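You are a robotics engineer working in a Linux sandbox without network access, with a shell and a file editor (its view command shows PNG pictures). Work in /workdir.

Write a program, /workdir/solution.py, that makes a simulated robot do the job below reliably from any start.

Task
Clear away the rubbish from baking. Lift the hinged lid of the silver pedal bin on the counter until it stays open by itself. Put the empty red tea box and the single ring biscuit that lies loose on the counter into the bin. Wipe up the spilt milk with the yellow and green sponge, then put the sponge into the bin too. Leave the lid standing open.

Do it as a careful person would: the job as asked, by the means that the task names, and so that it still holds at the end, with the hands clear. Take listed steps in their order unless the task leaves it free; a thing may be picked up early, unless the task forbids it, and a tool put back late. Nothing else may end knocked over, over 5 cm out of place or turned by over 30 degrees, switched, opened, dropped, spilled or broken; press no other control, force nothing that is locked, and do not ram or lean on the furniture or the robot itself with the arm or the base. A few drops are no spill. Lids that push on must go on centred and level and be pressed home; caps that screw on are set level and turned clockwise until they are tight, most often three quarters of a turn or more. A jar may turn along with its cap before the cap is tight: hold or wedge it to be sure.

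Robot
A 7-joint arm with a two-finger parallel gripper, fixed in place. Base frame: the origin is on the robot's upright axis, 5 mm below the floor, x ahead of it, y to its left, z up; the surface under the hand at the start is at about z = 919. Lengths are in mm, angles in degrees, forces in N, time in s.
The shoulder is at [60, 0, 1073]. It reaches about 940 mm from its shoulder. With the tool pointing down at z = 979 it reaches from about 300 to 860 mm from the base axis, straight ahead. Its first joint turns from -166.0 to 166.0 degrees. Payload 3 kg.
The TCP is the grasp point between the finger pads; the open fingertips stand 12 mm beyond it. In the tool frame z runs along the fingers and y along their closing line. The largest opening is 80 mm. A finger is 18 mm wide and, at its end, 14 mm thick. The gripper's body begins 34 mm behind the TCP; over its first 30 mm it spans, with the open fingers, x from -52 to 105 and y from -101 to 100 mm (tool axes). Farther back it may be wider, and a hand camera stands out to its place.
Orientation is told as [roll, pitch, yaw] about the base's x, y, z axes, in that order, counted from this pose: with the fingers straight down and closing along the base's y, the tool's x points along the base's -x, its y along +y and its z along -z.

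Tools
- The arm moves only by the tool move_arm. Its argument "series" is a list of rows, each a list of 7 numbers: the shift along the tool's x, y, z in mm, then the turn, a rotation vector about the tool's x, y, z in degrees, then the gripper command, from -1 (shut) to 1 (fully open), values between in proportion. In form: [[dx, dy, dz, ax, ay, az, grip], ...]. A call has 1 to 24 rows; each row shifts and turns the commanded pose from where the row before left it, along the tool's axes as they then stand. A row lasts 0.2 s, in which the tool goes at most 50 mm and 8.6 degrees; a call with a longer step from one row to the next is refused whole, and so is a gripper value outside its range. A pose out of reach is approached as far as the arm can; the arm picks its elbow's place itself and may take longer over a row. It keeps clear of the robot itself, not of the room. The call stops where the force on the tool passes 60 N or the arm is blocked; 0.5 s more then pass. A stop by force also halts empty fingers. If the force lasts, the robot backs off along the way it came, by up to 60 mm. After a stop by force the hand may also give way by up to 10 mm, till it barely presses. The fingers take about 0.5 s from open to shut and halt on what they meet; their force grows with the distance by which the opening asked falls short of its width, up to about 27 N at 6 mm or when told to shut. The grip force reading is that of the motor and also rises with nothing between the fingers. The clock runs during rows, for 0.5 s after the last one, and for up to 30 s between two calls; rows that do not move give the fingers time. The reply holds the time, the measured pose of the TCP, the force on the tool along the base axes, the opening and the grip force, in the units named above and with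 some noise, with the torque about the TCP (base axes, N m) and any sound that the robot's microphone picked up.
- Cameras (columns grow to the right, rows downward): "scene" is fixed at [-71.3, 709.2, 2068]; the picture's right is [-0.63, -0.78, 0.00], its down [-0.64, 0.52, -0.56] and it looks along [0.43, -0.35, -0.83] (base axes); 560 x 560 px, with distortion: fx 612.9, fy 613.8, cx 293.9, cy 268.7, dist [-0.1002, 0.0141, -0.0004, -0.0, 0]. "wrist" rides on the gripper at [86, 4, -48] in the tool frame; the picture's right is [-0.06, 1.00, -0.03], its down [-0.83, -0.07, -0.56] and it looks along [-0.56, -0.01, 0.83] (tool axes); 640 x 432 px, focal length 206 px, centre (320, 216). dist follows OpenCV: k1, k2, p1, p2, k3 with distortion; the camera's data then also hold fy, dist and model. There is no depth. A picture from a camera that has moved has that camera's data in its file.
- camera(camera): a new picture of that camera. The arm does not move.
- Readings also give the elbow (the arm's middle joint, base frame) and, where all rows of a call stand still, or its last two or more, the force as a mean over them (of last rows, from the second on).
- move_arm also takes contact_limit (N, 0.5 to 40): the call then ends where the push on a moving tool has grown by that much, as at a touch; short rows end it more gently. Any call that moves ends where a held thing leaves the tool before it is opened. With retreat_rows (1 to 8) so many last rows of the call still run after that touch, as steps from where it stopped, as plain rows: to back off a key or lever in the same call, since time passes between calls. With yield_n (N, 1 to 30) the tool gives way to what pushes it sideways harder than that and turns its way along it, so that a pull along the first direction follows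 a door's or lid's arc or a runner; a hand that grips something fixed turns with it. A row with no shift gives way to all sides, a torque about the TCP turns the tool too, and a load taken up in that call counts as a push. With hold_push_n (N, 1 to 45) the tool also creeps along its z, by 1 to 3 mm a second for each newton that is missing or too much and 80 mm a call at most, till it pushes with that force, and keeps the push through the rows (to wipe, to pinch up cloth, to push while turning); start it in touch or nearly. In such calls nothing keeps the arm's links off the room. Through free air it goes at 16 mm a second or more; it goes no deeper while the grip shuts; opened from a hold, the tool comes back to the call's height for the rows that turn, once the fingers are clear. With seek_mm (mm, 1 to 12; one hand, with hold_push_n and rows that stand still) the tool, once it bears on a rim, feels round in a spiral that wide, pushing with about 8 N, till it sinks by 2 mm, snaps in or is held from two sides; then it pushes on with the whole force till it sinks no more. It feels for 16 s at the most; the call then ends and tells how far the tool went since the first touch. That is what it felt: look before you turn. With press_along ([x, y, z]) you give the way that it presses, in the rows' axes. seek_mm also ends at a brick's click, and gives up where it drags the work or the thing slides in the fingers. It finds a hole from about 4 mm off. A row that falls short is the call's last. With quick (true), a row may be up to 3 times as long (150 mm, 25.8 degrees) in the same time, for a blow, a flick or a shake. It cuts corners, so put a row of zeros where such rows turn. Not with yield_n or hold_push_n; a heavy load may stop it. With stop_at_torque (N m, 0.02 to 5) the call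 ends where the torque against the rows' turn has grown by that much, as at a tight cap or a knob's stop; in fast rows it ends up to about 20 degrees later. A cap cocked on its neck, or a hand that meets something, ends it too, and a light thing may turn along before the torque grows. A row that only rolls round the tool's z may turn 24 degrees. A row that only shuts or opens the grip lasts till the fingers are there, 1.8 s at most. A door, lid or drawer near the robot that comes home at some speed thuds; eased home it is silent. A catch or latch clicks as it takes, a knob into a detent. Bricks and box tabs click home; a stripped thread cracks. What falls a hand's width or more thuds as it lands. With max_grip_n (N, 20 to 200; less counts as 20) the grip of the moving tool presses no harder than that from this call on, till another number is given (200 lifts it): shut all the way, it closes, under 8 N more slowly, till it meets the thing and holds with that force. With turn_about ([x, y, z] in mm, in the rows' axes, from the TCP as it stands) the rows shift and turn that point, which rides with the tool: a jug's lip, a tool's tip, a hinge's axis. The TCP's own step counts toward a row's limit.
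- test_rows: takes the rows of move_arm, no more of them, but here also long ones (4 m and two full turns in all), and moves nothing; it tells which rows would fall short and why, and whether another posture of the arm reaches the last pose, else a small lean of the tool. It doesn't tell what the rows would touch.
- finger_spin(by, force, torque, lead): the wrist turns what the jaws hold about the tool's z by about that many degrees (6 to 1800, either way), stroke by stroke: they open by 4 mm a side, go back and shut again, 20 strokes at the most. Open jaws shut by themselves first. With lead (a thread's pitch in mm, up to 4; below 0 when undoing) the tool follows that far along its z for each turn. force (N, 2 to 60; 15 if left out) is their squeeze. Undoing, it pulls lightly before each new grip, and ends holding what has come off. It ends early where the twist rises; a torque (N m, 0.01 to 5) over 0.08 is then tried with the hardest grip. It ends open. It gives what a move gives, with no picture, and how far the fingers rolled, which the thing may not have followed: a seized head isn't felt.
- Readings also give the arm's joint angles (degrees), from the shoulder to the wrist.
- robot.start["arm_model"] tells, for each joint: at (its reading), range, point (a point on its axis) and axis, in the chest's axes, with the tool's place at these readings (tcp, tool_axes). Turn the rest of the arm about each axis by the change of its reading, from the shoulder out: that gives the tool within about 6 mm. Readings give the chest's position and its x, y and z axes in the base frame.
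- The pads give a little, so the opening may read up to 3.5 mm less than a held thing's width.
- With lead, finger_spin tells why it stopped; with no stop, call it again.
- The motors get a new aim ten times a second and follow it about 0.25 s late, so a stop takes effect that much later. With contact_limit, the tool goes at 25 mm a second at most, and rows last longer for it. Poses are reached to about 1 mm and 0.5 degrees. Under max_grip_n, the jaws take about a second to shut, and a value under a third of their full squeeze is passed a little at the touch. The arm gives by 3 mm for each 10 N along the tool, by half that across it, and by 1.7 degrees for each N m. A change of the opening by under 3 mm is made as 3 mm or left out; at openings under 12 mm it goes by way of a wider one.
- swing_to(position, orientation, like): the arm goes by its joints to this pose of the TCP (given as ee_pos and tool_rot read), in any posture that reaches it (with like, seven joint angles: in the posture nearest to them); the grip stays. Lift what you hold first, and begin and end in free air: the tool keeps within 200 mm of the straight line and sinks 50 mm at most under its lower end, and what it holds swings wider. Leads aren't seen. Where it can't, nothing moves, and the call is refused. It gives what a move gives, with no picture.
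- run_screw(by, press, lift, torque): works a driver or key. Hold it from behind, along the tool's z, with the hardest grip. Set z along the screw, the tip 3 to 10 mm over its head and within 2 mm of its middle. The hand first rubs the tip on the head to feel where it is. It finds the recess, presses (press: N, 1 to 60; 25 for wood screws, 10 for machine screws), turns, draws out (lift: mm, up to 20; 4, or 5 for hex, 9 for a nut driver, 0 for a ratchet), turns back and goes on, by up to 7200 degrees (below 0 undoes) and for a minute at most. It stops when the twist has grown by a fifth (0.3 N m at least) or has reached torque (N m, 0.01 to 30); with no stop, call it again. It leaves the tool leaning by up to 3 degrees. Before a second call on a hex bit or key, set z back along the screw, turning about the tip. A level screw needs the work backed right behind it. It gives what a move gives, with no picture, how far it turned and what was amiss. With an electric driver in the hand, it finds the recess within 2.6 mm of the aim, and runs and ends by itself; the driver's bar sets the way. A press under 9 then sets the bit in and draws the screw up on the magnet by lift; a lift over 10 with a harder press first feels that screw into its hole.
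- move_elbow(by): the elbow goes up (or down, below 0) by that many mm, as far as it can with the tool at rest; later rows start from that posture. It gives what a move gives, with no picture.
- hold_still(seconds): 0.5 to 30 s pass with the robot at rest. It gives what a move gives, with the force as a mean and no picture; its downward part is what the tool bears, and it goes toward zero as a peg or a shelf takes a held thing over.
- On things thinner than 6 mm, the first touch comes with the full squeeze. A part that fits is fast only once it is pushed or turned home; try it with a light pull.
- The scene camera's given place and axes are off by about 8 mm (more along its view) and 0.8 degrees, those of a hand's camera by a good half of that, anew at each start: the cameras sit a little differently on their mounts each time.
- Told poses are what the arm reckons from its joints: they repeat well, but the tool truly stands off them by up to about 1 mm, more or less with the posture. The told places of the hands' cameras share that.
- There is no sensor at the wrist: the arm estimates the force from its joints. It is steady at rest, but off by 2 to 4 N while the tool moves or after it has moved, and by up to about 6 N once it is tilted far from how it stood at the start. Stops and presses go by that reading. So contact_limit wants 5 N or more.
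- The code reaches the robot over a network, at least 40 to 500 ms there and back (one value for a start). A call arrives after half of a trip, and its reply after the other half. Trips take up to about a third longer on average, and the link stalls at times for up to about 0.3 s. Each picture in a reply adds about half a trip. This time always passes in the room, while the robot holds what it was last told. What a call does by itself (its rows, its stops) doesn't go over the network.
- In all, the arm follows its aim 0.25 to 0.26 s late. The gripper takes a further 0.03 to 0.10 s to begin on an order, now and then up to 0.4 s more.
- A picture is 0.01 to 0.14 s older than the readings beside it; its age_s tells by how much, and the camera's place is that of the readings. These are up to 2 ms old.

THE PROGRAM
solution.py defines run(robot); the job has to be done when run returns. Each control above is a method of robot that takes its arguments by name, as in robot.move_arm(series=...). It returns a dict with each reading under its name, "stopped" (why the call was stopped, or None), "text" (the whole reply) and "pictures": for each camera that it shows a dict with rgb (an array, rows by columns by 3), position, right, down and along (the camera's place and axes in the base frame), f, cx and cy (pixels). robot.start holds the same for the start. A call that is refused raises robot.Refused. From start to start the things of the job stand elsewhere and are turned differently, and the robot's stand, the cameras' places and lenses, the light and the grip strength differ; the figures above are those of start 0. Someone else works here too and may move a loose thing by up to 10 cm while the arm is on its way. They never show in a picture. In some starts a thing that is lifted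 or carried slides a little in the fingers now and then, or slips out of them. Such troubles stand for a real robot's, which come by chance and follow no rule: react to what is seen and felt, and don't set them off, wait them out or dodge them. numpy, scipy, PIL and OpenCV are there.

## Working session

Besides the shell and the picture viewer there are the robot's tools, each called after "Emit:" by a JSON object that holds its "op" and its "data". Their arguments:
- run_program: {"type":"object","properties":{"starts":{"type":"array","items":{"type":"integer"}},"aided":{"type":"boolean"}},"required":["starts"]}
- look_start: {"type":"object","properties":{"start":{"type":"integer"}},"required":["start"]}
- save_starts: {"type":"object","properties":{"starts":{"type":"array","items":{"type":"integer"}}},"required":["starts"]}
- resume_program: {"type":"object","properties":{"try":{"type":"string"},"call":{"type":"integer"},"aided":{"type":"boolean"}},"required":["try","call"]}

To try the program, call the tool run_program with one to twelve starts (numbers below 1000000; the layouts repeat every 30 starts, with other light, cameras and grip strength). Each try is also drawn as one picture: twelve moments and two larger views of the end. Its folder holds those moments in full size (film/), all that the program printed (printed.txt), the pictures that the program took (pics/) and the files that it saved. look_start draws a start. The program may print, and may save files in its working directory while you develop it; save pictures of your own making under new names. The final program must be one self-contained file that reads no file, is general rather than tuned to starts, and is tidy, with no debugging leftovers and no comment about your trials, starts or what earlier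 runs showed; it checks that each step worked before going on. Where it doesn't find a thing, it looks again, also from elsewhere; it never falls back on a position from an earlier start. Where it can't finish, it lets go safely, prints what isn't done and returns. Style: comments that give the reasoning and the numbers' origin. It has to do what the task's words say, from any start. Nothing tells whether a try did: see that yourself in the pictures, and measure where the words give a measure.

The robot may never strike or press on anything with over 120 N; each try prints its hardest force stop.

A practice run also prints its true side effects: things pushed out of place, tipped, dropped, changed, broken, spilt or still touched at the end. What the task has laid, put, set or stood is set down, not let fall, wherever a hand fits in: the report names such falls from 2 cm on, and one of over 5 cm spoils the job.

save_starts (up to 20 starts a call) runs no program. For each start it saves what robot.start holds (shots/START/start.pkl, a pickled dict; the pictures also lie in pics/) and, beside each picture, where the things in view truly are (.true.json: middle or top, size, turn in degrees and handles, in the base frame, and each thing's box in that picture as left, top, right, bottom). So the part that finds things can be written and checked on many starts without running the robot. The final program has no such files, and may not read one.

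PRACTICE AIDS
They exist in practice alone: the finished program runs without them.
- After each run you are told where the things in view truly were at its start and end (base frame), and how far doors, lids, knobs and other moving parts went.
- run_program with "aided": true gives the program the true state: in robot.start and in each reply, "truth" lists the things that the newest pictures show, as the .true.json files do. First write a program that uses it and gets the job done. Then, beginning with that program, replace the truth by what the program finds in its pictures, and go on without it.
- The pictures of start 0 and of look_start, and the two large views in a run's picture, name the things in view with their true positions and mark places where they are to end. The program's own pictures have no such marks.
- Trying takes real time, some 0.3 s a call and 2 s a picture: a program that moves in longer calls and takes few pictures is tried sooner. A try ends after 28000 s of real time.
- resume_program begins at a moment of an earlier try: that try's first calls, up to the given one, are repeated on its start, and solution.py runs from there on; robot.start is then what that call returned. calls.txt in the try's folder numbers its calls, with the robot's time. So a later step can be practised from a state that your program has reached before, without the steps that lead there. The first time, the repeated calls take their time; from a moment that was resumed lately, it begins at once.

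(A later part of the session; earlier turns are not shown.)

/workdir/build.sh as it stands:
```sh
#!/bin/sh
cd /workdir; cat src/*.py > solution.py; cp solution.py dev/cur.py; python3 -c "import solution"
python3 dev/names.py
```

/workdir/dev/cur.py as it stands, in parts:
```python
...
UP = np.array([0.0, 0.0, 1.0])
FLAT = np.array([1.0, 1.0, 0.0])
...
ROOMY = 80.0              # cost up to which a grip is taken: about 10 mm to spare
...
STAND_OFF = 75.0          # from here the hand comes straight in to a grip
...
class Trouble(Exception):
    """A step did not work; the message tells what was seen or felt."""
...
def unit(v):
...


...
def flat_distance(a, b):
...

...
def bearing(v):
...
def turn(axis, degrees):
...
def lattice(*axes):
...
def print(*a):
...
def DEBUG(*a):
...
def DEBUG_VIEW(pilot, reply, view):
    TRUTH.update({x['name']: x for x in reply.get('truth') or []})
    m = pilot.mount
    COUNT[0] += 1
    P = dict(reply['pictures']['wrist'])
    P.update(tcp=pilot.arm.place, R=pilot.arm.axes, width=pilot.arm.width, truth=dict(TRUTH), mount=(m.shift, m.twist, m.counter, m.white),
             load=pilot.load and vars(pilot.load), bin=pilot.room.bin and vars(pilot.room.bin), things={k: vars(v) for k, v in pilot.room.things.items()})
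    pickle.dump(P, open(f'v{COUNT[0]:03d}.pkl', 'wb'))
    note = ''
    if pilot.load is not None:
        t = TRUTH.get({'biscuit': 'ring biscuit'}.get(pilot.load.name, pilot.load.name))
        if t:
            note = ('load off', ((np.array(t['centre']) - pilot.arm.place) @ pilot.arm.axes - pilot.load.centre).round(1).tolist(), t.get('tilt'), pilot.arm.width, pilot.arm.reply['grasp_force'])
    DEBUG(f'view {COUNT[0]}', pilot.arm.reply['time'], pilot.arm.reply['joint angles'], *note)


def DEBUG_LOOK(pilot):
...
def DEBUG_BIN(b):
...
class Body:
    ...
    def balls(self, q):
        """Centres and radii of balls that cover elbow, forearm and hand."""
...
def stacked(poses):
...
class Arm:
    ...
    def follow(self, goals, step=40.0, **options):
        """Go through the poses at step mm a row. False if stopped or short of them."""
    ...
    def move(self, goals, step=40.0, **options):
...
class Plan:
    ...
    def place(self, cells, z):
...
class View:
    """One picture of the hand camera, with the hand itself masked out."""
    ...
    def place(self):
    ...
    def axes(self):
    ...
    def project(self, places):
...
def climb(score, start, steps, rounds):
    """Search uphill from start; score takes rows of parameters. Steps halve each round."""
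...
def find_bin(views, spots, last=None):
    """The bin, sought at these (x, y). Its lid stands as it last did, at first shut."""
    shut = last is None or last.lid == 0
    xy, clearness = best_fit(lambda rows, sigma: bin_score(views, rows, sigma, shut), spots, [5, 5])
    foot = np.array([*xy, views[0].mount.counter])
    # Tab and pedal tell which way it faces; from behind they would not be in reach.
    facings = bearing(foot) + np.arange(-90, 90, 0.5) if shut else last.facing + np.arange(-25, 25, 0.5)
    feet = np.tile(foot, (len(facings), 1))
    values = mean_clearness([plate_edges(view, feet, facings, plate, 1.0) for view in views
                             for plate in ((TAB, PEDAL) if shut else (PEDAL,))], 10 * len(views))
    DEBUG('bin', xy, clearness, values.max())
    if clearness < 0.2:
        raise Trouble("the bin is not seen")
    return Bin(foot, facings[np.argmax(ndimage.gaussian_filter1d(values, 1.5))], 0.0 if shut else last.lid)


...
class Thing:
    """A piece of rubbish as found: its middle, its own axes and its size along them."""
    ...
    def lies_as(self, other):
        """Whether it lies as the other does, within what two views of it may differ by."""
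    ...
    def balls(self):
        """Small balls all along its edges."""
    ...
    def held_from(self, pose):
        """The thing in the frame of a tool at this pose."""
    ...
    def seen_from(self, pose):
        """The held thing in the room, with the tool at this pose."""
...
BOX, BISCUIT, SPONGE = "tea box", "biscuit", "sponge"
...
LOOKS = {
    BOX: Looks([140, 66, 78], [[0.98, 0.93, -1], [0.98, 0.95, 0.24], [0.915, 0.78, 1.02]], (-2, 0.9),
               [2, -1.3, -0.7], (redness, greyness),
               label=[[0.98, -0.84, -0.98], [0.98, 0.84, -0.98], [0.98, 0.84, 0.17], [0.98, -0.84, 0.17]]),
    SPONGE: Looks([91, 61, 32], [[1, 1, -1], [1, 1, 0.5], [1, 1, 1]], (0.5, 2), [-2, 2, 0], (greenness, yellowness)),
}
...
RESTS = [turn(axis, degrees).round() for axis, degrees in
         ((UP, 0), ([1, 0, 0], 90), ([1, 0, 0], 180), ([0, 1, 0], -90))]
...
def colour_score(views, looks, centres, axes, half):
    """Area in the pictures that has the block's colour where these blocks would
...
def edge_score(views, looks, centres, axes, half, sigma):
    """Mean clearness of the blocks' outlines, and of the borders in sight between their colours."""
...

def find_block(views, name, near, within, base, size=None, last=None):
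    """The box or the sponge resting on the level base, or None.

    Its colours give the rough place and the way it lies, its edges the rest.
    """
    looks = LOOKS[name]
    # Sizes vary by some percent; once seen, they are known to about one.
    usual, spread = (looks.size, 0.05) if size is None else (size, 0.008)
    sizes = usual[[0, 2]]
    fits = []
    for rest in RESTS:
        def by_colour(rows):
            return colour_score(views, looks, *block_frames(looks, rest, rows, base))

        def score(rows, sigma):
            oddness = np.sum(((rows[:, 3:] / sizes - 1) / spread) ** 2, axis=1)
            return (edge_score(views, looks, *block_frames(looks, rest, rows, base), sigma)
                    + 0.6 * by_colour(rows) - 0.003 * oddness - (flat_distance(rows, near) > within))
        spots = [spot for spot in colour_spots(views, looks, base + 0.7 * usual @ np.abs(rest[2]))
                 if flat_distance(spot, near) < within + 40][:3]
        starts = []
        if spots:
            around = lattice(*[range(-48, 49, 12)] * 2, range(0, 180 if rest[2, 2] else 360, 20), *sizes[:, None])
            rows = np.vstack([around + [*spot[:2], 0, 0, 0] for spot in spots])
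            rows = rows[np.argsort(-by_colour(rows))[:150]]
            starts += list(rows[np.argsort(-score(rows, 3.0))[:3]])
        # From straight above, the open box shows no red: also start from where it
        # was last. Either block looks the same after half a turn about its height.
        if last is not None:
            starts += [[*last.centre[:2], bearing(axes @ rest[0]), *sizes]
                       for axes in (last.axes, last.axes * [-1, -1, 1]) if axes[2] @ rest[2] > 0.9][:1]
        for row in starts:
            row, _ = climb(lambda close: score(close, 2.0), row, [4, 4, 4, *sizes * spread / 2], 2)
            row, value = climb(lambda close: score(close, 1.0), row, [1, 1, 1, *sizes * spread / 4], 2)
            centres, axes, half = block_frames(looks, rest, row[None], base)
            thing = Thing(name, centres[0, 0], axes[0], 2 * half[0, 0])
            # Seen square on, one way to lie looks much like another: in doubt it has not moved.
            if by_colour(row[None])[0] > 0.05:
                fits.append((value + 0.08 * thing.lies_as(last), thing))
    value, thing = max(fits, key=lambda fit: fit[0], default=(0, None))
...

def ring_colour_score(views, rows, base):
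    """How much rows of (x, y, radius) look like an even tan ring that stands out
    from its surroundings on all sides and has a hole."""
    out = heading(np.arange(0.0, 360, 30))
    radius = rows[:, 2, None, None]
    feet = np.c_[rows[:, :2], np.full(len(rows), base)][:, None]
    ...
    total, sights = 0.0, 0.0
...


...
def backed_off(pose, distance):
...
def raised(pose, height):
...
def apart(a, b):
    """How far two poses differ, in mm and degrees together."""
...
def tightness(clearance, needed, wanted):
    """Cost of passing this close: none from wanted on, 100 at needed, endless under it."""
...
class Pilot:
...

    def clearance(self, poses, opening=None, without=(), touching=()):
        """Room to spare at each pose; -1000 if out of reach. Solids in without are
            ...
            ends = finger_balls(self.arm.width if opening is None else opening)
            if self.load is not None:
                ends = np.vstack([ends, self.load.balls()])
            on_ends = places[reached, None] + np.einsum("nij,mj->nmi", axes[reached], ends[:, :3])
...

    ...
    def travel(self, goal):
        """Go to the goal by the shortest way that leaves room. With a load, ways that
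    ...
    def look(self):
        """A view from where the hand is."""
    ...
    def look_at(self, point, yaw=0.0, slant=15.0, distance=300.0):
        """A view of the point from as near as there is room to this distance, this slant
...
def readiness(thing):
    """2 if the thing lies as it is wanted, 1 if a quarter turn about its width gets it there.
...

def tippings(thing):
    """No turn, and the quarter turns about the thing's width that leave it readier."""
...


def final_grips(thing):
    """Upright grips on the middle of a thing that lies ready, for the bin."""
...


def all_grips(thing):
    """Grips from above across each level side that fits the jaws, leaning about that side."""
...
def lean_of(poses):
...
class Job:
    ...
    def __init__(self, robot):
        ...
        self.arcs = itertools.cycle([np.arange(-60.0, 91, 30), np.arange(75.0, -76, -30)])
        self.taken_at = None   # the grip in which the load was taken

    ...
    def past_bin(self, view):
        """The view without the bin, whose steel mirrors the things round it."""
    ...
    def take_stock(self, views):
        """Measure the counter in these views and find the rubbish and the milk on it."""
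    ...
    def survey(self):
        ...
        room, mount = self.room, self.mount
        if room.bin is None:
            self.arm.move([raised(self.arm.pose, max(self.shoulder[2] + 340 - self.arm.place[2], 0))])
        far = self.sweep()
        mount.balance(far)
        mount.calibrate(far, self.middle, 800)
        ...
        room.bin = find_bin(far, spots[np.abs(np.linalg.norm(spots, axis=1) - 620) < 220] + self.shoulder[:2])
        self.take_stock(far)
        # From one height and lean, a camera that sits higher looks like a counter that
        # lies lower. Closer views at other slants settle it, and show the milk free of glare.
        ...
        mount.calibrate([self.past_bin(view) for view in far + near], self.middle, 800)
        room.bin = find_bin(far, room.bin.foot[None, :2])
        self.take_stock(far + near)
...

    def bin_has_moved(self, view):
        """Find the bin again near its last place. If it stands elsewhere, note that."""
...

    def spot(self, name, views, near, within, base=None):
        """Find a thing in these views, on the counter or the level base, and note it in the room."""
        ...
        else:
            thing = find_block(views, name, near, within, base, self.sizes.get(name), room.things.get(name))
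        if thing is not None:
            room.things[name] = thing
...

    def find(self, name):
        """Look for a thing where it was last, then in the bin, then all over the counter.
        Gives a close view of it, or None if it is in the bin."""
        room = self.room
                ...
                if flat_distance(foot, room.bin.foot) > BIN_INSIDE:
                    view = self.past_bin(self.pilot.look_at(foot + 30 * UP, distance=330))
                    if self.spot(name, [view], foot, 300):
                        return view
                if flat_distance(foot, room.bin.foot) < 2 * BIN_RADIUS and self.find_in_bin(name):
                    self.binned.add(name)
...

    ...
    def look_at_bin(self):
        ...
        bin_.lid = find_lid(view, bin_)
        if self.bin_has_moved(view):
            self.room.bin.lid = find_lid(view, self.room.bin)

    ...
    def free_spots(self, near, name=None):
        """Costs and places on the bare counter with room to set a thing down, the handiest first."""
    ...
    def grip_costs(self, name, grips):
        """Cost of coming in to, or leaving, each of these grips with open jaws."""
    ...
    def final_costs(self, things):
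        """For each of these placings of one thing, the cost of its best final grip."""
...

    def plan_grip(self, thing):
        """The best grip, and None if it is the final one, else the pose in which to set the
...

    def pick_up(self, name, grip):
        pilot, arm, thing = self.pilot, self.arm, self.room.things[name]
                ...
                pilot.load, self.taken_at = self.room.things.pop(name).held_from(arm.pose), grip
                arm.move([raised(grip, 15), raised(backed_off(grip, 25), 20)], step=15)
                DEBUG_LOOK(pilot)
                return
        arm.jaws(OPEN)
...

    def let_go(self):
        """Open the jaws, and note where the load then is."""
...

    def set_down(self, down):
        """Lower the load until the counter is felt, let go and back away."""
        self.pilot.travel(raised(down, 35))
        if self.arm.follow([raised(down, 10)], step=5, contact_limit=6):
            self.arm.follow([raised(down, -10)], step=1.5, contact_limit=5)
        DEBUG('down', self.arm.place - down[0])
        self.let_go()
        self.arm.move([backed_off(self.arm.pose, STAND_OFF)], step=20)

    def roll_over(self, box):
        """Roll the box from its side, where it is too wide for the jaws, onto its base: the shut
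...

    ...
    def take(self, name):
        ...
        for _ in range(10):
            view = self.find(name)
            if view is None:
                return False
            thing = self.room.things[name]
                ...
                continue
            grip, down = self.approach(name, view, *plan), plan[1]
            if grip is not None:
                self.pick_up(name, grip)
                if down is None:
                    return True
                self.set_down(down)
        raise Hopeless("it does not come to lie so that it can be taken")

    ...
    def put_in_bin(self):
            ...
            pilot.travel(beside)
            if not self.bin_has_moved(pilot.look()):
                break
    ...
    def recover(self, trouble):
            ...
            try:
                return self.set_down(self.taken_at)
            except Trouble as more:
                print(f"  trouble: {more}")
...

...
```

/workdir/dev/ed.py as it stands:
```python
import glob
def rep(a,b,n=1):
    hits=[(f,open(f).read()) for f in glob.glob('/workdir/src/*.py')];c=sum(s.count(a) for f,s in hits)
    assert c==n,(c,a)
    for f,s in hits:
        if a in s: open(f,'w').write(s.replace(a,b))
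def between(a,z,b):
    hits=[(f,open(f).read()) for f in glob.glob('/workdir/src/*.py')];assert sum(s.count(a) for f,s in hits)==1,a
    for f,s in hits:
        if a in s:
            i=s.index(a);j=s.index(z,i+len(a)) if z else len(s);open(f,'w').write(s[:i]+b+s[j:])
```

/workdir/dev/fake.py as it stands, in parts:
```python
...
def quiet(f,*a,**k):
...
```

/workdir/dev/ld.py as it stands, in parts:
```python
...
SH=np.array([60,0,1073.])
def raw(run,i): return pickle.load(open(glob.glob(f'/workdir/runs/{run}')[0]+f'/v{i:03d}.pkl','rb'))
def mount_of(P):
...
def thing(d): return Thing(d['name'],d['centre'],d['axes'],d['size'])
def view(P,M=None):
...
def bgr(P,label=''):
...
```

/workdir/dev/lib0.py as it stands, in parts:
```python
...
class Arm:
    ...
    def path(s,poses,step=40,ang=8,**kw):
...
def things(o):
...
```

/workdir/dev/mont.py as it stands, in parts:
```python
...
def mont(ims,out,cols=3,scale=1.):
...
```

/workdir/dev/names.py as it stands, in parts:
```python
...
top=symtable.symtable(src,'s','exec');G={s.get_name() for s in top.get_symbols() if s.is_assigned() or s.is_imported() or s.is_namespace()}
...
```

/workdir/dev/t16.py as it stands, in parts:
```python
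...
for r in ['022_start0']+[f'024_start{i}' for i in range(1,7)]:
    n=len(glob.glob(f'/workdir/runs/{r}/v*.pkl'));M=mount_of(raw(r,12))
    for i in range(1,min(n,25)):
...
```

```bash
cd /workdir && awk '/view 15 /,/view 19 /' runs/032_start14/log.txt | cut -c1-170; awk '/view 30 /,/view 35 /' runs/032_start14/log.txt | cut -c1-170; cd dev; python3 ld.py 3 0.75 032_start14:16,17,31 032_start19:38 031_start10:27 032_start15:19
```

```text
  # view 15 149.3 [-12.3, 28.4, -16.7, 99.2, 62.8, 88.3, 48.4] load off [-1.0, -0.5, -0.7] 0 69.5 17.7
  # down [0.13, -0.55, -9.04]
  # view 16 174.7 [8.0, 9.7, -8.8, 84.2, 1.7, 89.1, -0.6]
  # tea box 0.82 [0.82, 0.43, 0.29]
  # ERR tea box [2.51, 2.3, -2.11] [-0.66, -0.59, 1.02] 2 180
  # plan -221.68 [15.0, 75.0] [657.86, -12.24, 1059.23]
  # view 17 178.8 [4.3, 32.1, -15.7, 75.3, 15.8, 87.2, 27.3]
  # tea box 0.95 [0.82, 0.95, 0.2]
  # ERR tea box [9.17, -5.32, -8.95] [-0.8, -0.66, -2.42] 1 180
  # view 18 182.5 [9.4, 11.7, -11.3, 81.8, 2.1, 89.7, -1.2]
  # tea box 0.82 [0.82, 0.47, 0.24]
  # ERR tea box [2.35, 2.04, -2.19] [-0.36, -0.45, 0.85] 2 180
  # plan -221.48 [15.0, 75.0] [657.87, -12.16, 1059.53]
  # view 19 186.2 [3.5, 32.2, -14.7, 75.2, 15.5, 86.8, 27.7]
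  # view 30 226.9 [8.6, 11.7, -10.7, 81.6, 2.0, 90.0, -1.1]
  # tea box 0.77 [0.77, 0.52, 0.24]
  # ERR tea box [1.89, 2.41, -2.11] [-0.8, -0.66, 1.02] 2 180
  # plan -227.71 [30.0, 60.0] [657.92, -11.32, 1059.08]
  # view 31 232.0 [-6.2, 53.0, -10.6, 40.8, 23.2, 113.2, 29.9]
  # tea box 0.93 [0.93, 0.76, 0.27]
  # ERR tea box [0.26, 0.65, -1.35] [2.17, 0.74, 2.53] 2 180
  # tea box 0.89 [0.89, 0.53, 0.0]
  # ERR tea box [0.26, 0.65, -1.56] [1.87, 0.6, 2.11] 2 180
  # gripped tea box 69.5 17.9 71.6
  # view 32 242.4 [-1.1, 44.1, -13.9, 60.1, 22.9, 104.1, 26.1] load off [1.3, -0.2, -1.4] 180 69.5 18.0
  ! 253.1 [657.4, -11.9, 1060.6] 69.1 ['stopped in row 9: the force on the tool changed by as much as was asked; the commanded pose now lies on the ro']
  # down [-0.52, -0.58, 1.52]
  # view 33 260.7 [-1.8, 10.0, 2.6, 84.0, -0.5, 89.3, 0.8]
  # tea box 0.76 [0.31, 0.27, 0.76]
  # ERR tea box [1.89, 0.71, 0.11] [-1.55, -1.02, 1.19] 0 90
  # view 34 265.2 [-6.6, 6.9, 5.7, 99.7, -1.0, 73.2, -80.6]
  # tea box 1.04 [0.56, 0.34, 1.04]
  # ERR tea box [0.17, 1.5, 0.18] [-1.4, -0.95, 1.1] 0 90
  # tea box 0.89 [0.2, 0.22, 0.89]
  # ERR tea box [1.17, 0.5, 0.56] [-0.66, -0.59, 0.93] 0 90
  # gripped tea box 69.1 17.9 70.41
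  # view 35 276.1 [-6.6, 7.4, 5.6, 103.3, -0.6, 69.4, -79.6] load off [0.6, 0.0, 0.4] 90 69.1 18.4
```

View /workdir/view/m.png

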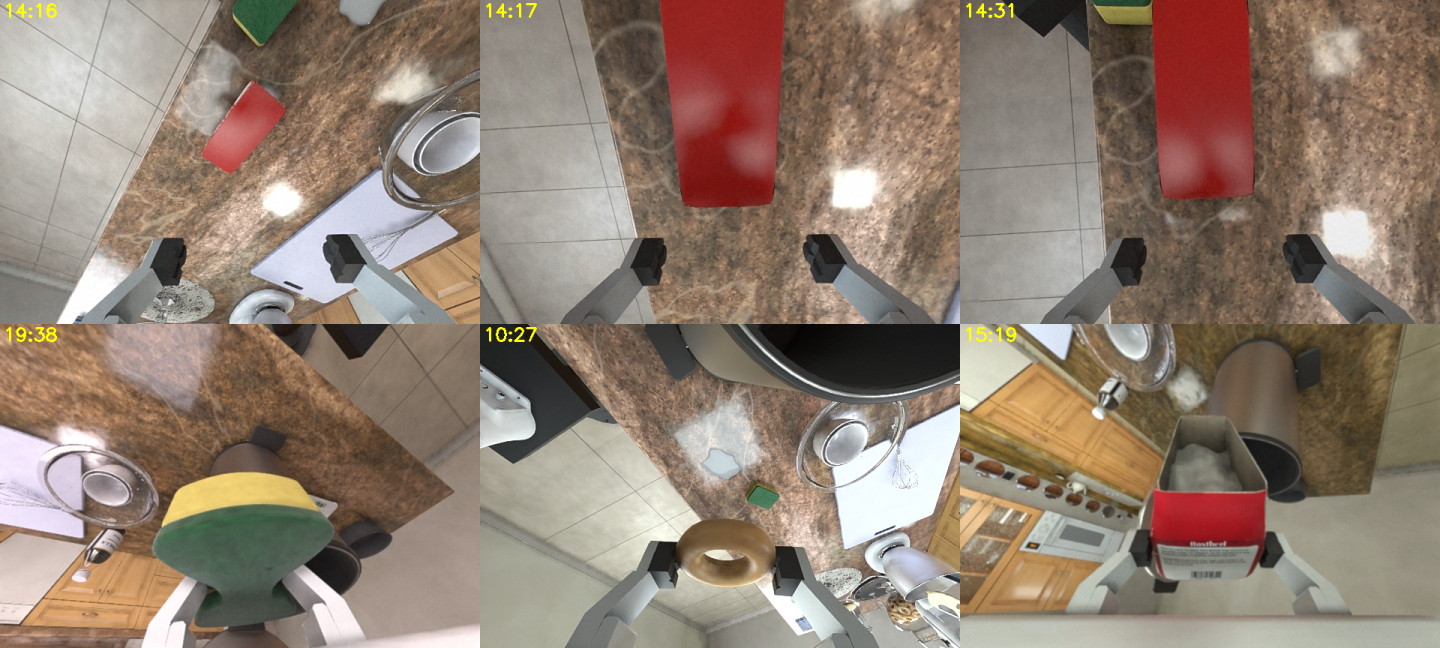

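```bash
cd /workdir/dev && cat > t24.py <<'EOF'
from ld import *
for r in sorted(x.split('/')[-1] for p in sys.argv[1:] for x in glob.glob('/workdir/runs/'+p)):
    n=len(glob.glob(f'/workdir/runs/{r}/v*.pkl'));last={};o=[];held=set()
    for i in range(1,min(n,60)+1):
        P=raw(r,i);L=P['load'] and {'biscuit':'ring biscuit'}.get(P['load']['name'],P['load']['name'])
        if L:
            held.add(L);t=P['truth'][L];e=(np.array(t['centre'])-P['tcp'])@P['R']-P['load']['centre']
            want=np.degrees(np.arccos(np.clip((P['R']@P['load']['axes'])[2,2],-1,1)))
            if np.abs(e).max()>4 or (L==BOX and abs(t.get('tilt',0)-want)>3): o.append(f"v{i}{L[0]}{e.round().astype(int).tolist()}t{t.get('tilt',0)-want:.0f}".replace(' ',''))
        for k,t in P['truth'].items():
            c=np.array(t['centre'])
            if k in last and k not in held and 'lid' not in k and np.linalg.norm(c-last[k])>4: o.append(f'MOVED v{i} {k} {np.linalg.norm(c-last[k]):.0f}')
            last[k]=c
    if o: print(r,*o[:8])
EOF
python3 t24.py '02[2469]*' '03*'
```

```text
022_start0 MOVED v14 tea box 97 v16t[11,-1,3]t8
024_start1 MOVED v14 tea box 52
029_start10 MOVED v15 tea box 9 MOVED v18 sponge 30
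029_start5 MOVED v15 tea box 26 v25t[6,-1,3]t4 v26t[6,-1,3]t4
030_start16 v21t[12,1,25]t-7
030_start29 MOVED v25 ring biscuit 75
030_start7 MOVED v25 ring biscuit 124
031_start12 v19t[0,0,5]t-0 v20t[0,-1,6]t-1 v21t[-1,-1,5]t-0
031_start16 v19t[4,-1,3]t2 v20t[4,0,3]t2 v21t[4,0,3]t3
032_start15 v18t[-5,0,0]t0 v19t[-4,0,0]t-1 v20t[-5,1,1]t-0 v21t[-4,1,0]t-0
```

```bash
cd /workdir && awk '$2>145 && $2<176' runs/032_start14/calls.txt | tr '\n' ';'; ls runs/032_start14/film | tr '\n' ' '; cat > solution.py <<'EOF'
import cv2
def run(robot):
    r=robot.camera(camera='wrist');s=robot.camera(camera='scene')
    print(r['ee_pos'],r['tool_rot'],r['gripper_width'],[t for t in r['truth'] if t['name']=='tea box'])
    cv2.imwrite('w.png',r['pictures']['wrist']['rgb'][...,::-1])
EOF
```

```text
45 146.0 s move_arm;46 147.8 s move_arm;47 149.3 s move_arm;48 149.8 s camera;49 155.6 s move_arm;50 161.2 s move_arm;51 163.2 s move_arm;52 166.7 s move_arm;53 167.9 s move_arm;54 169.5 s move_arm;55 174.7 s move_arm;56 175.2 s camera;00_0s.png 01_21s.png 02_53s.png 03_97s.png 04_131s.png 05_156s.png 06_190s.png 07_223s.png 08_265s.png 09_336s.png 10_396s.png 11_455s.png 
```

Emit:
{"op": "resume_program", "data": {"try": "032_start14", "call": 52, "aided": true}}

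```text
start 14: the program crashed; ended at 168 s after 2 calls; force stops 0; side effects: larder tea box is still touched; sponge was laid on the spill, not wiped over it; picture: runs/033_start14/film.png
truly, at the start (base frame, mm): pedal bin lid middle [330.0, 495.0, 1285.0], turned to -0.0 degrees (shut 0.0, open 94.0); ring biscuit middle [342.0, 145.0, 928.0], turned 51.0 degrees; pedal bin middle [330.0, 496.0, 1094.0], turned -28.0 degrees; tea box middle [683.0, -35.0, 963.0], turned -100.0 degrees; sponge middle [480.0, 44.0, 938.0]
truly, at the end (base frame, mm): pedal bin lid middle [396.0, 619.0, 1396.0], turned to 90.3 degrees (shut 0.0, open 94.0); ring biscuit middle [342.0, 145.0, 928.0], turned 51.0 degrees; pedal bin middle [330.0, 496.0, 1094.0], turned -28.0 degrees; tea box middle [622.0, 30.0, 1010.0], turned -39.0 degrees; sponge middle [480.0, 44.0, 938.0]; small prep bowl middle [699.0, 362.0, 967.0], turned -56.0 degrees; deep prep bowl middle [700.0, 361.0, 962.0], turned -56.0 degrees; glass mixing bowl middle [696.0, 366.0, 972.0], turned -56.0 degrees
truly, parts that move: pedal bin lid turns from 0 (shut) to 94 (open) degrees: -0 at the start, -0 to 90.3 on the way, 90.3 at the end; pedal turns from 0 (shut) to 6 (open) degrees: -0 at the start, -0 to -0 on the way, -0 at the end; kitchen scale tare button slides from 0 (shut) to 2 (open) mm: -0 at the start, -0 to -0 on the way, -0 at the end
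Traceback (most recent call last):
  File "solution.py", line 4, in run
    print(r['ee_pos'],r['tool_rot'],r['gripper_width'],[t for t in r['truth'] if t['name']=='tea box'])
          ~^^^^^^^^^^
KeyError: 'ee_pos'
```

```bash
cd /workdir && ./build.sh && python3 -c "
import cv2;im=cv2.imread('runs/033_start14/film.png');cv2.imwrite('view/m.png',im[600:])"
```

```text
(no output)
```

View /workdir/view/m.png

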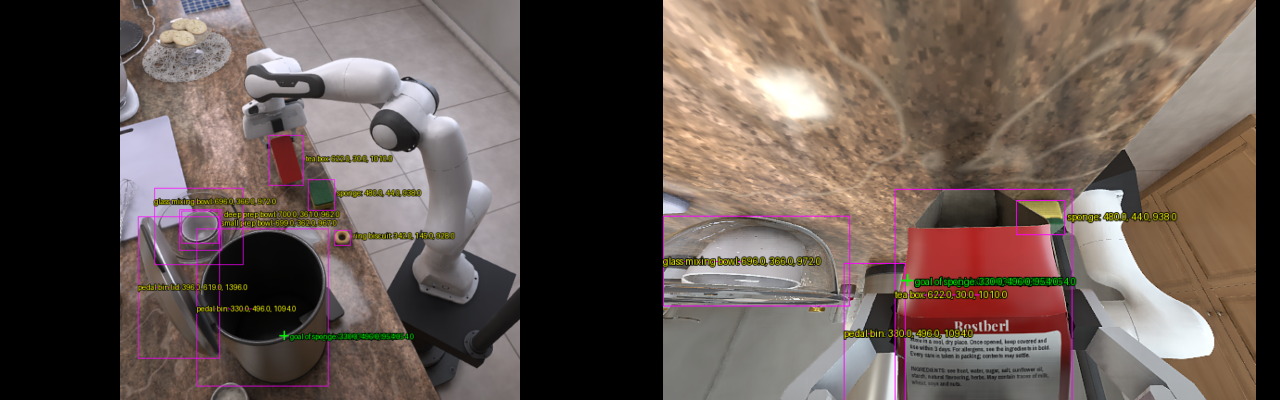

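```bash
cd /workdir && cat > /tmp/e.py <<'EOF'
import sys; sys.path.insert(0,'/workdir/dev')
from ed import *
rep('''def ring_colour_score(''','''def find_held(view, load):
    """The box as it now lies in the fingers, between which it can slide and turn."""
    looks, (place, axes) = LOOKS[BOX], view.pose

    def slid(rows):
        turns = turn([0, 1, 0], rows[:, 2])
        return turns @ load.centre + rows[:, :2] @ np.eye(3)[::2], turns @ load.axes

    def score(rows, sigma):
        centres, own_axes = slid(rows)
        frames = (place + centres @ axes.T)[:, None], axes @ own_axes, np.tile(load.size / 2, (len(rows), 1, 1))
        return (edge_score([view], looks, *frames, sigma) + 0.6 * colour_score([view], looks, *frames)
                - np.linalg.norm(rows / [150, 150, 500], axis=1))
    rows = lattice(*[range(-12, 13, 4)] * 2, range(-40, 41, 4))
    fits = [climb(lambda near: score(near, 2.5), row, [2, 2, 2], 3) for row in rows[np.argsort(-score(rows, 5.0))[:4]]]
    row, _ = max(fits, key=lambda fit: fit[1])
    DEBUG('held', row, _)
    (centre,), (own_axes,) = slid(row[None])
    return Thing(BOX, centre, own_axes, load.size)


def ring_colour_score(''')
EOF
python3 /tmp/e.py && ./build.sh; ls runs/033_start14/pics; cd dev; cat > t25.py <<'EOF'
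from fake import *
import json
E=[];ims=[]
def draw(P,v,h,label):
    im=bgr(P,label);L=LOOKS[BOX];w=h.seen_from(v.pose)
    for p in v.project(w.centre+(L.marks*w.size/2)@w.axes.T): cv2.circle(im,tuple(np.clip(p,-9999,9999).astype(int)),3,(0,255,0),-1)
    return im
def test(P,label):
    v=View(P,mount_of(P),(P['tcp'],P['R']),P['width']);L=thing(P['load']);t=P['truth'][BOX]
    with contextlib.redirect_stdout(io.StringIO()) as o: h=find_held(v,L)
    true=(np.array(t['centre'])-P['tcp'])@P['R'];tilt=lambda x:np.degrees(np.arccos(np.clip((P['R']@x.axes)[2,2],-1,1)))
    e=np.r_[(h.centre-true)[::2],tilt(h)-t['tilt']];E.append(e);e0=np.r_[(L.centre-true)[::2],tilt(L)-t['tilt']]
    if np.abs(e).max()>5 or np.abs(e0).max()>5: print(label,'was',e0,'now',e,o.getvalue().strip());ims.append(draw(P,v,h,label))
for r in sorted(x.split('/')[-1] for p in sys.argv[1:] for x in glob.glob('/workdir/runs/'+p)):
    for i in range(13,min(len(glob.glob(f'/workdir/runs/{r}/v*.pkl')),27)):
        P=raw(r,i)
        if P['load'] and P['load']['name']==BOX and flat_distance(P['tcp'],P['bin']['foot'])>100: test(P,f'{r}:{i}')
P=raw('032_start14',15);f=sorted(glob.glob('/workdir/runs/033_start14/pics/*wrist.json'))[-1];j=json.load(open(f))
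A0=np.array([P['right'],P['down'],P['along']]).T;A1=np.array([j['right'],j['down'],j['along']]).T;D=Rotation.from_matrix(A1@A0.T).as_matrix()
P['tcp']=j['position']+D@(P['tcp']-P['position']);P['R']=D@P['R'];P.update({k:j[k] for k in ('position','right','down','along')});P['rgb']=cv2.imread(f[:-4]+'png')[...,::-1];P['truth'][BOX]=dict(centre=[622,30,1010],tilt=90)
test(P,'resumed')
E=np.array(E);print(len(E),np.median(E,0),np.sqrt((np.clip(E,-10,10)**2).mean(0)));mont(ims[-9:],'/workdir/view/m.png',3,.7)
EOF
time python3 t25.py '022*' '029*' '031*' '032*' 030_start16
```

```text
unused: ['find_held']
071_wrist.json
071_wrist.png
072_scene.json
072_scene.png
022_start0:16 was [-10.9  -2.7  -8.5] now [ 4.   7.9 10.9] # held [-0.5, 0.0, 20.0] 0.51
029_start1:15 was [-1.   0.4  0.3] now [-13.   14.6  15.8] # held [0.5, 4.0, -16.0] 0.37
029_start1:19 was [ 0.7  1.7 -0.4] now [-54.1 -12.   37.3] # held [-9.5, -6.0, -38.5] 0.61
029_start5:20 was [-0.1  0.5  0.3] now [ 4.2 10.3  8.3] # held [-1.5, 4.5, 8.0] 0.56
029_start7:15 was [-0.2  0.4  0.4] now [4.8 9.9 0.4] # held [5.0, 9.5, 0.0] 0.56
029_start7:18 was [1.6 0.3 0.4] now [-49.8 -12.4  37.4] # held [-8.5, -6.0, -37.0] 0.65
029_start7:21 was [1.6 0.4 0. ] now [-50.2 -13.2  37.5] # held [-8.0, -6.5, -37.5] 0.66
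029_start7:24 was [2.2 1.4 0.5] now [-48.3 -16.   38. ] # held [-6.5, -10.5, -37.5] 0.65
030_start16:21 was [-12.3 -25.4   6.9] now [-17.1 -17.7   7.9] # held [-4.0, 8.0, -1.0] 0.41
030_start16:24 was [ 2.2 -1.2 -0.4] now [-4.5 -0.6  6.6] # held [-1.0, 3.0, -7.0] 0.47
031_start10:18 was [-2.1 -0.3  0. ] now [-51.1 -16.2  39. ] # held [-7.0, -9.5, -39.0] 0.61
031_start12:19 was [ 0.3 -4.6  0.2] now [-36.4 -10.6  29.2] # held [-2.0, -3.0, -30.5] 0.55
031_start25:15 was [-0.3  1.7  0.1] now [-2.2  5.9  1.6] # held [-2.0, 4.0, 1.5] 0.48
032_start15:18 was [ 4.6 -0.4  0. ] now [-51.4 -18.7  40. ] # held [-9.0, -9.0, -40.0] 0.6
032_start15:19 was [ 4.2 -0.3  0.6] now [-50.8 -19.1  38.1] # held [-8.0, -9.5, -40.0] 0.63
032_start17:15 was [ 1.1 -0.5  0.3] now [3.8 9.8 8.3] # held [-3.5, 5.0, 8.0] 0.52
032_start19:18 was [1.2 1.  0.5] now [-39.8 -12.6  32.5] # held [-3.5, -10.5, -32.0] 0.59
032_start19:19 was [0.7 1.  1. ] now [-38.7 -14.   31.2] # held [-2.0, -12.0, -32.0] 0.58
resumed was [54.3 -3.1  0. ] now [ 0.6  4.9 51.5] # held [0.5, 5.5, -51.5] 0.35
59 [-1.3 -0.1  0.6] [4.9 5.4 5.2]
real	0m8.624s
user	0m8.429s
sys	0m0.596s
```

View /workdir/view/m.png

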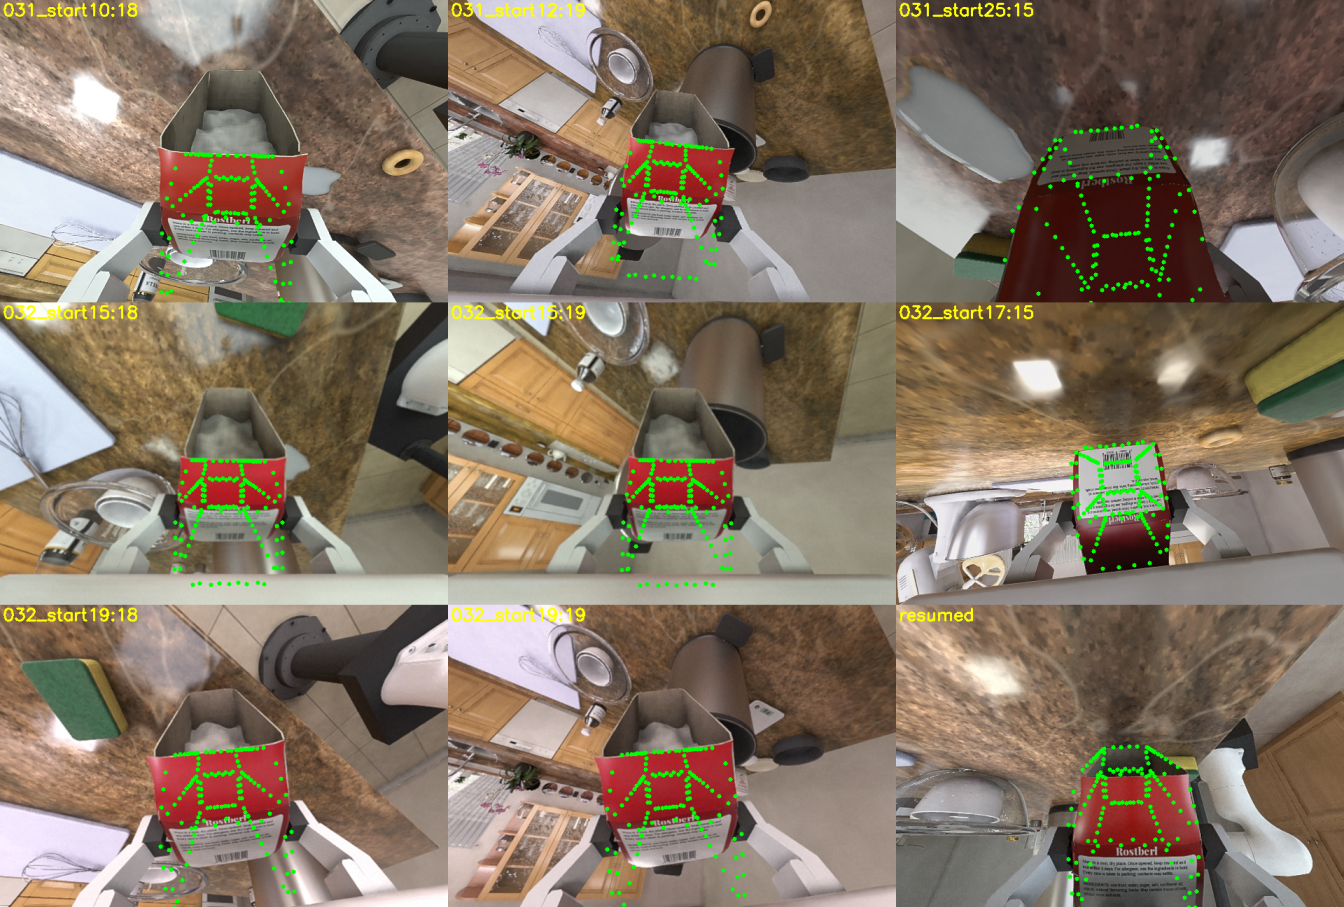

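```bash
cd /workdir && cat > /tmp/e.py <<'EOF'
import sys; sys.path.insert(0,'/workdir/dev')
from ed import *
between('def find_held(','def ring_colour_score','')
between('def tippings(thing)','def final_grips','''def tipped(thing, tip, spin, spot):
    """The thing turned about its width, then about the vertical, with its lowest corner at the spot's level."""
    axes = turn(UP, spin) @ turn(thing.axes[:, 1], tip) @ thing.axes
    return Thing(thing.name, spot + np.abs(axes[2]) @ thing.size / 2 * UP, axes, thing.size)


def carried(pose, thing, moved):
    """Where a tool that holds the thing at this pose stands once the thing is moved."""
    change = moved.axes @ thing.axes.T
    return moved.centre + change @ (pose[0] - thing.centre), change @ pose[1]


''')
between('    def plan_grip(self','    def pick_up','''    def shifts(self, thing):
        """Costs and choices (grip, tip, spin, spot) for setting a thing down so that a final grip has room."""
        grips = all_grips(thing)
        # Deep grips hold best.
        costs = self.grip_costs(thing.name, grips) + 2 * (stacked(grips)[0][:, 2] - thing.top[2])
        usable = [index for index in np.argsort(costs)[:8] if np.isfinite(costs[index])]
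        tips = [tip for tip in (0, -90, 90) if not tip or readiness(tipped(thing, tip, 0, UP)) > readiness(thing)]
        choices = list(itertools.product(tips, range(-150, 181, 30), self.free_spots(thing.centre, thing.name)))
        placings = [tipped(thing, tip, spin, spot) for tip, spin, (_, spot) in choices]
        options = []
        for (tip, spin, (cost, spot)), placed, final in zip(choices, placings, self.final_costs(placings)):
            # Short of a final grip, it still helps to tip the thing or to bring it to a better place.
            if final < ROOMY / 2 or tip or flat_distance(spot, thing.centre) > 60:
                # Seen straight into its dark mouth, the box shows little of itself.
                facing = max(placed.axes[:, 2] @ unit((self.shoulder - spot) * FLAT), 0)
                cost += ((final if final < ROOMY / 2 else 300) - 100 * readiness(placed)
                         + 15 * facing ** 2 + abs(spin) / 15)
                options += [(cost + costs[index], carried(grips[index], thing, placed), (grips[index], tip, spin, spot))
                            for index in usable]
        if not options:
            return []
        costs, downs, choices = zip(*options)
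        costs = costs + self.grip_costs(thing.name, downs)
        return [(costs[index], choices[index]) for index in np.argsort(costs)[:80] if np.isfinite(costs[index])]

    def plan_grip(self, thing):
        """The best grip, and None if it is the final one, else the way along which
        to shift the thing first. None if there is no such grip."""
        if self.final_costs([thing])[0] < ROOMY:
            grips = final_grips(thing)
            return grips[np.argmin(self.grip_costs(thing.name, grips))], None
        foot = thing.centre * FLAT + self.mount.counter * UP
        options = []
        for cost, (grip, tip, spin, spot) in self.shifts(thing) if all_grips(thing) else []:
            way = [carried(grip, thing, tipped(thing, share * tip, share * spin, foot + share * (spot - foot)))
                   for share in np.linspace(0, 1, 15)]
            # It skims the counter: held at one end, the box could else swing down in the fingers.
            options += [(cost + hover, grip, [raised(pose, hover) for pose in way] + way[-1:]) for hover in (6, 32, 55)]
        if not options:
            return None
        costs, grips, ways = zip(*options)
        spare = np.array([self.pilot.clearance(way, without=[thing.name], touching=["counter"],
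                                               load=thing.held_from(grip)).min() for grip, way in zip(grips, ways)])
        costs = costs + tightness(spare, 6, 20)
        best = np.argmin(costs)
        DEBUG('plan', costs.min(), lean_of([grips[best], ways[best][-1]]), ways[best][-1][0], 'hover', (ways[best][-2][0] - ways[best][-1][0])[2], spare[best], best)
        return (grips[best], ways[best]) if np.isfinite(costs[best]) else None

    def approach(self, name, views, aim, final):
        """Bring the hand over a thing that the views show, and look again.
        Gives the grip as all views have it, or None if the thing has been moved."""
        before = self.room.things[name]
        self.pilot.travel(backed_off(aim, STAND_OFF))
        view = self.past_bin(self.pilot.look())
        if not before.lies_as(self.spot(name, [view], before.centre, 150, same_side_up=True)):
            return None
        thing = self.spot(name, [*views, view], before.centre, 15, same_side_up=True) or before
        return min(final_grips(thing) if final else all_grips(thing), key=lambda grip: apart(grip, aim))

''')
rep('''                arm.move([raised(grip, 15), raised(backed_off(grip, 25), 20)], step=15)
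                DEBUG_LOOK(pilot)
''','')
between('    def set_down(self','    def roll_over','''    def set_down(self, down):
        """Lower the load until the counter is felt, let go and back away."""
        if self.arm.follow([raised(down, 6)], step=5, contact_limit=6):
            self.arm.follow([raised(down, -8)], step=1.5, contact_limit=5)
        DEBUG('down', self.arm.place - down[0])
        DEBUG_LOOK(self.pilot)
        self.let_go()
        self.arm.move([backed_off(self.arm.pose, STAND_OFF)], step=20)

''')
rep('''                return self.set_down(self.taken_at)
''','''                pilot.travel(raised(self.taken_at, 35))
                return self.set_down(self.taken_at)
''')
rep('''            grip, down = self.approach(name, view, *plan), plan[1]
            if grip is not None:
                self.pick_up(name, grip)
                if down is None:
                    return True
                self.set_down(down)
''','''            aim, way = plan
            grip = self.approach(name, views, aim, final=way is None)
            if grip is None:
                continue
            self.pick_up(name, grip)
            if way is None:
                self.arm.move([raised(grip, 40)], step=15)
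                return True
            # The way is moved along with the grip, which the last look has set right by a few mm.
            twist = turn(UP, bearing(grip[1][:, 1]) - bearing(aim[1][:, 1]))
            *way, down = [(place + grip[0] - aim[0], twist @ axes) for place, axes in way]
            self.arm.move(way, step=20)
            self.set_down(down)
''')
rep('''            view = self.find(name)
            if view is None:
''','''            views = self.find(name)
            if views is None:
''')
rep("Gives a close view of it, or None","Gives close views of it, or None")
rep('''                    view = self.past_bin(self.pilot.look_at(foot + 30 * UP, distance=330))
                    if self.spot(name, [view], foot, 300):
                        return view
''','''                    views = self.look_closely(name, foot)
                    if views:
                        return views
''')
rep('''    def find(self, name):''','''    def look_closely(self, name, foot):
        """Views that show the thing on the counter near this place; none if it is not there."""
        expected = self.room.things.get(name)
        views = [self.past_bin(self.pilot.look_at(foot + 30 * UP, distance=330))]
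        thing = self.spot(name, views, foot, 300)
        if thing is None or not thing.lies_as(expected):
            # From one side alone, it may be hidden, or seem to lie another way.
            aim = foot + 30 * UP if thing is None else thing.centre
            views.append(self.past_bin(self.pilot.look_at(aim, next(self.sides), 30)))
            thing = self.spot(name, views, foot, 300)
        return views if thing else []

    def find(self, name):''')
rep('''        self.taken_at = None ''','''        self.sides = itertools.cycle([60, -60, 30, -30])
        self.taken_at = None ''')
rep("def spot(self, name, views, near, within, base=None):","def spot(self, name, views, near, within, base=None, same_side_up=False):")
rep("find_block(views, name, near, within, base, self.sizes.get(name), room.things.get(name))","find_block(views, name, near, within, base, self.sizes.get(name),\n                               room.things.get(name), same_side_up)")
rep("def find_block(views, name, near, within, base, size=None, last=None):","def find_block(views, name, near, within, base, size=None, last=None, same_side_up=False):")
rep('''    for rest in RESTS:
        def by_colour''','''    for rest in RESTS:
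        # From straight above, the open box shows no red: also start from where it
        # was last. Either block looks the same after half a turn about its height.
        starts = [[*last.centre[:2], bearing(axes @ rest[0]), *sizes]
                  for axes in ((last.axes, last.axes * [-1, -1, 1]) if last else ()) if axes[2] @ rest[2] > 0.9][:1]
        if same_side_up and not starts:
            continue

        def by_colour''')
rep('''        starts = []
        if spots:''','''        if spots:''')
between('''        # From straight above, the open box shows no red: also start from where it
        # was last. Either block looks the same after half a turn about its height.
        if last is not None:''','        for row in starts:','')
# clearance with a load that is only planned
rep('''    def clearance(self, poses, opening=None, without=(), touching=()):''','''    def clearance(self, poses, opening=None, without=(), touching=(), load=None):''')
rep('''            if self.load is not None:
                ends = np.vstack([ends, self.load.balls()])''','''            if load or self.load:
                ends = np.vstack([ends, (load or self.load).balls()])''')
# bin check
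between('    def bin_has_moved','    def spot(self','''    def bin_has_moved(self, view, tolerance):
        """Find the bin again near its last place. If it clearly stands elsewhere, note that."""
        room, old = self.room, self.room.bin
        found = find_bin([view], lattice(*[range(-120, 121, 12)] * 2) + old.foot[:2], old)
        if found: DEBUG_BIN(found)
        if found is None or flat_distance(found.foot, old.foot) < tolerance:
            return False
        room.bin = found
        for name in self.binned & set(room.things):
            room.things[name] = room.things[name].held_from(old.pose).seen_from(found.pose)
        return True

''')
rep('''        if self.bin_has_moved(view):''','''        # This one view is good to about 4 mm, the many of the survey to 1 mm.
        if self.bin_has_moved(view, 7):''')
rep('''            if not self.bin_has_moved(pilot.look()):''','''            # Past the load only a part of the bin shows, which places it to about 8 mm.
            if not self.bin_has_moved(pilot.look(), 15):''')
rep('''    if clearness < 0.2:
        raise Trouble("the bin is not seen")
''','''    if clearness < (0.2 if last is None else 0.3):
        return None
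''')
rep('''"""The bin, sought at these (x, y). Its lid''','''"""The bin, sought at these (x, y), or None. Its lid''')
rep('''        self.take_stock(far)
''','''        if room.bin is None:
            raise Trouble("the bin is not seen")
        self.take_stock(far)
''')
rep("room.bin = find_bin(far, room.bin.foot[None, :2])","room.bin = find_bin(far, room.bin.foot[None, :2]) or room.bin")
EOF
python3 /tmp/e.py && ./build.sh; cd dev; cat > t22.py <<'EOF'
from fake import *
seen=set()
for r in sorted((x.split('/')[-1] for p in sys.argv[1:] for x in glob.glob('/workdir/runs/'+p)),reverse=True):
    n=int(r.split('start')[1])
    if n in seen: continue
    seen.add(n);J,P=quiet(job_at,r,13);t=time.time();print(r,J.room.things[BOX].centre.round(),end='');p=J.plan_grip(J.room.things[BOX])
    if p is None: print('NONE')
print(time.time()-t)
EOF
python3 t22.py '022*' '024*' '029*' '03[012]*'
```

```text
Traceback (most recent call last):
  File "/workdir/dev/t22.py", line 6, in <module>
    seen.add(n);J,P=quiet(job_at,r,13);t=time.time();print(r,J.room.things[BOX].centre.round(),end='');p=J.plan_grip(J.room.things[BOX])
                                                     ~~~~~^^^^^^^^^^^^^^^^^^^^^^^^^^^^^^^^^^^^^^^^^^^^
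TypeError: print() got an unexpected keyword argument 'end'
```

```bash
cd /workdir/dev; echo "from builtins import print" >> ld.py; python3 t22.py '022*' '024*' '029*' '03[012]*' | cut -c10-
```

```text
19 [ 402. -395.  947.]  # plan -227.97 [60.0, 30.0] [450.52, -392.08, 1037.94] hover 6.0 30.16 0
18 [754.   7. 955.]  # plan -205.0 [15.0, 75.0] [689.79, 39.41, 1050.83] hover 6.0 68.7 0
17 [798. -40. 954.]  # plan -209.19 [37.0, 53.0] [752.19, -52.21, 1041.69] hover 6.0 27.63 0
15 [516. 258. 946.]  # plan -222.98 [45.0, 45.0] [542.77, 239.72, 1046.11] hover 6.0 36.45 0
14 [684. -36. 964.]  # plan -229.89 [45.0, 45.0] [658.71, -7.07, 1058.63] hover 6.0 53.08 3
13 [680. 124. 944.]  # plan -208.07 [15.0, 75.0] [662.9, 82.44, 1032.02] hover 6.0 32.5 15
25 [686. 470. 947.]  # plan -1.05 [0.0, 90.0] [513.2, 267.66, 986.27] hover 6.0 11.66 0
16 [ 677. -644.  945.]NONE
12 [713. 426. 948.]  # plan -169.96 [30.0, 60.0] [688.31, 380.91, 1035.68] hover 6.0 26.73 27
11 [706. -11. 961.]  # plan -210.08 [15.0, 75.0] [663.27, 39.09, 1049.62] hover 6.0 46.78 0
10 [770. 450. 948.]  # plan -187.74 [60.0, 30.0] [661.57, 447.8, 1034.95] hover 6.0 20.41 3
7 [ 502. -116.  947.]  # plan -232.91 [60.0, 30.0] [570.08, -89.67, 1041.31] hover 6.0 24.8 0
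29 [542. 213. 960.]  # plan -221.16 [37.0, 53.0] [571.95, 204.34, 1044.59] hover 6.0 34.73 0
9 [698.  89. 953.]  # plan -232.34 [60.0, 30.0] [660.07, 90.06, 1047.63] hover 6.0 26.26 0
8 [669. 134. 957.]  # plan -221.57 [60.0, 30.0] [630.5, 118.86, 1055.33] hover 6.0 23.34 18
5 [ 763. -113.  953.]  # plan -216.27 [60.0, 30.0] [750.41, -62.91, 1051.16] hover 6.0 19.92 0
1 [ 467. -434.  949.]  # plan -223.6 [60.0, 30.0] [449.05, -422.33, 1048.54] hover 6.0 20.41 12
6 [ 597. -675.  960.]  # plan -203.86 [60.0, 30.0] [508.24, -541.52, 1052.53] hover 6.0 21.32 0
4 [777.  -4. 955.]  # plan -169.08 [30.0, 60.0] [660.51, -39.29, 1041.46] hover 6.0 18.03 15
3 [585.  96. 955.]  # plan -219.42 [37.0, 53.0] [603.0, 110.86, 1048.86] hover 6.0 67.7 0
2 [683. 160. 958.]  # plan -217.79 [37.0, 53.0] [633.14, 67.05, 1049.82] hover 6.0 27.6 6Traceback (most recent call last):
  File "/workdir/dev/t22.py", line 6, in <module>
    seen.add(n);J,P=quiet(job_at,r,13);t=time.time();print(r,J.room.things[BOX].centre.round(),end='');p=J.plan_grip(J.room.things[BOX])
                    ~~~~~^^^^^^^^^^^^^
  File "/workdir/dev/fake.py", line 25, in quiet
    with contextlib.redirect_stdout(io.StringIO()): return f(*a,**k)
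                                                           ~^^^^^^^^
  File "/workdir/dev/fake.py", line 17, in job_at
    for l in open(glob.glob(f'/workdir/runs/{run}')[0]+'/log.txt'):
             ~~~~^^^^^^^^^^^^^^^^^^^^^^^^^^^^^^^^^^^^^^^^^^^^^^^^^
FileNotFoundError: [Errno 2] No such file or directory: '/workdir/runs/022_start0/log.txt'
```

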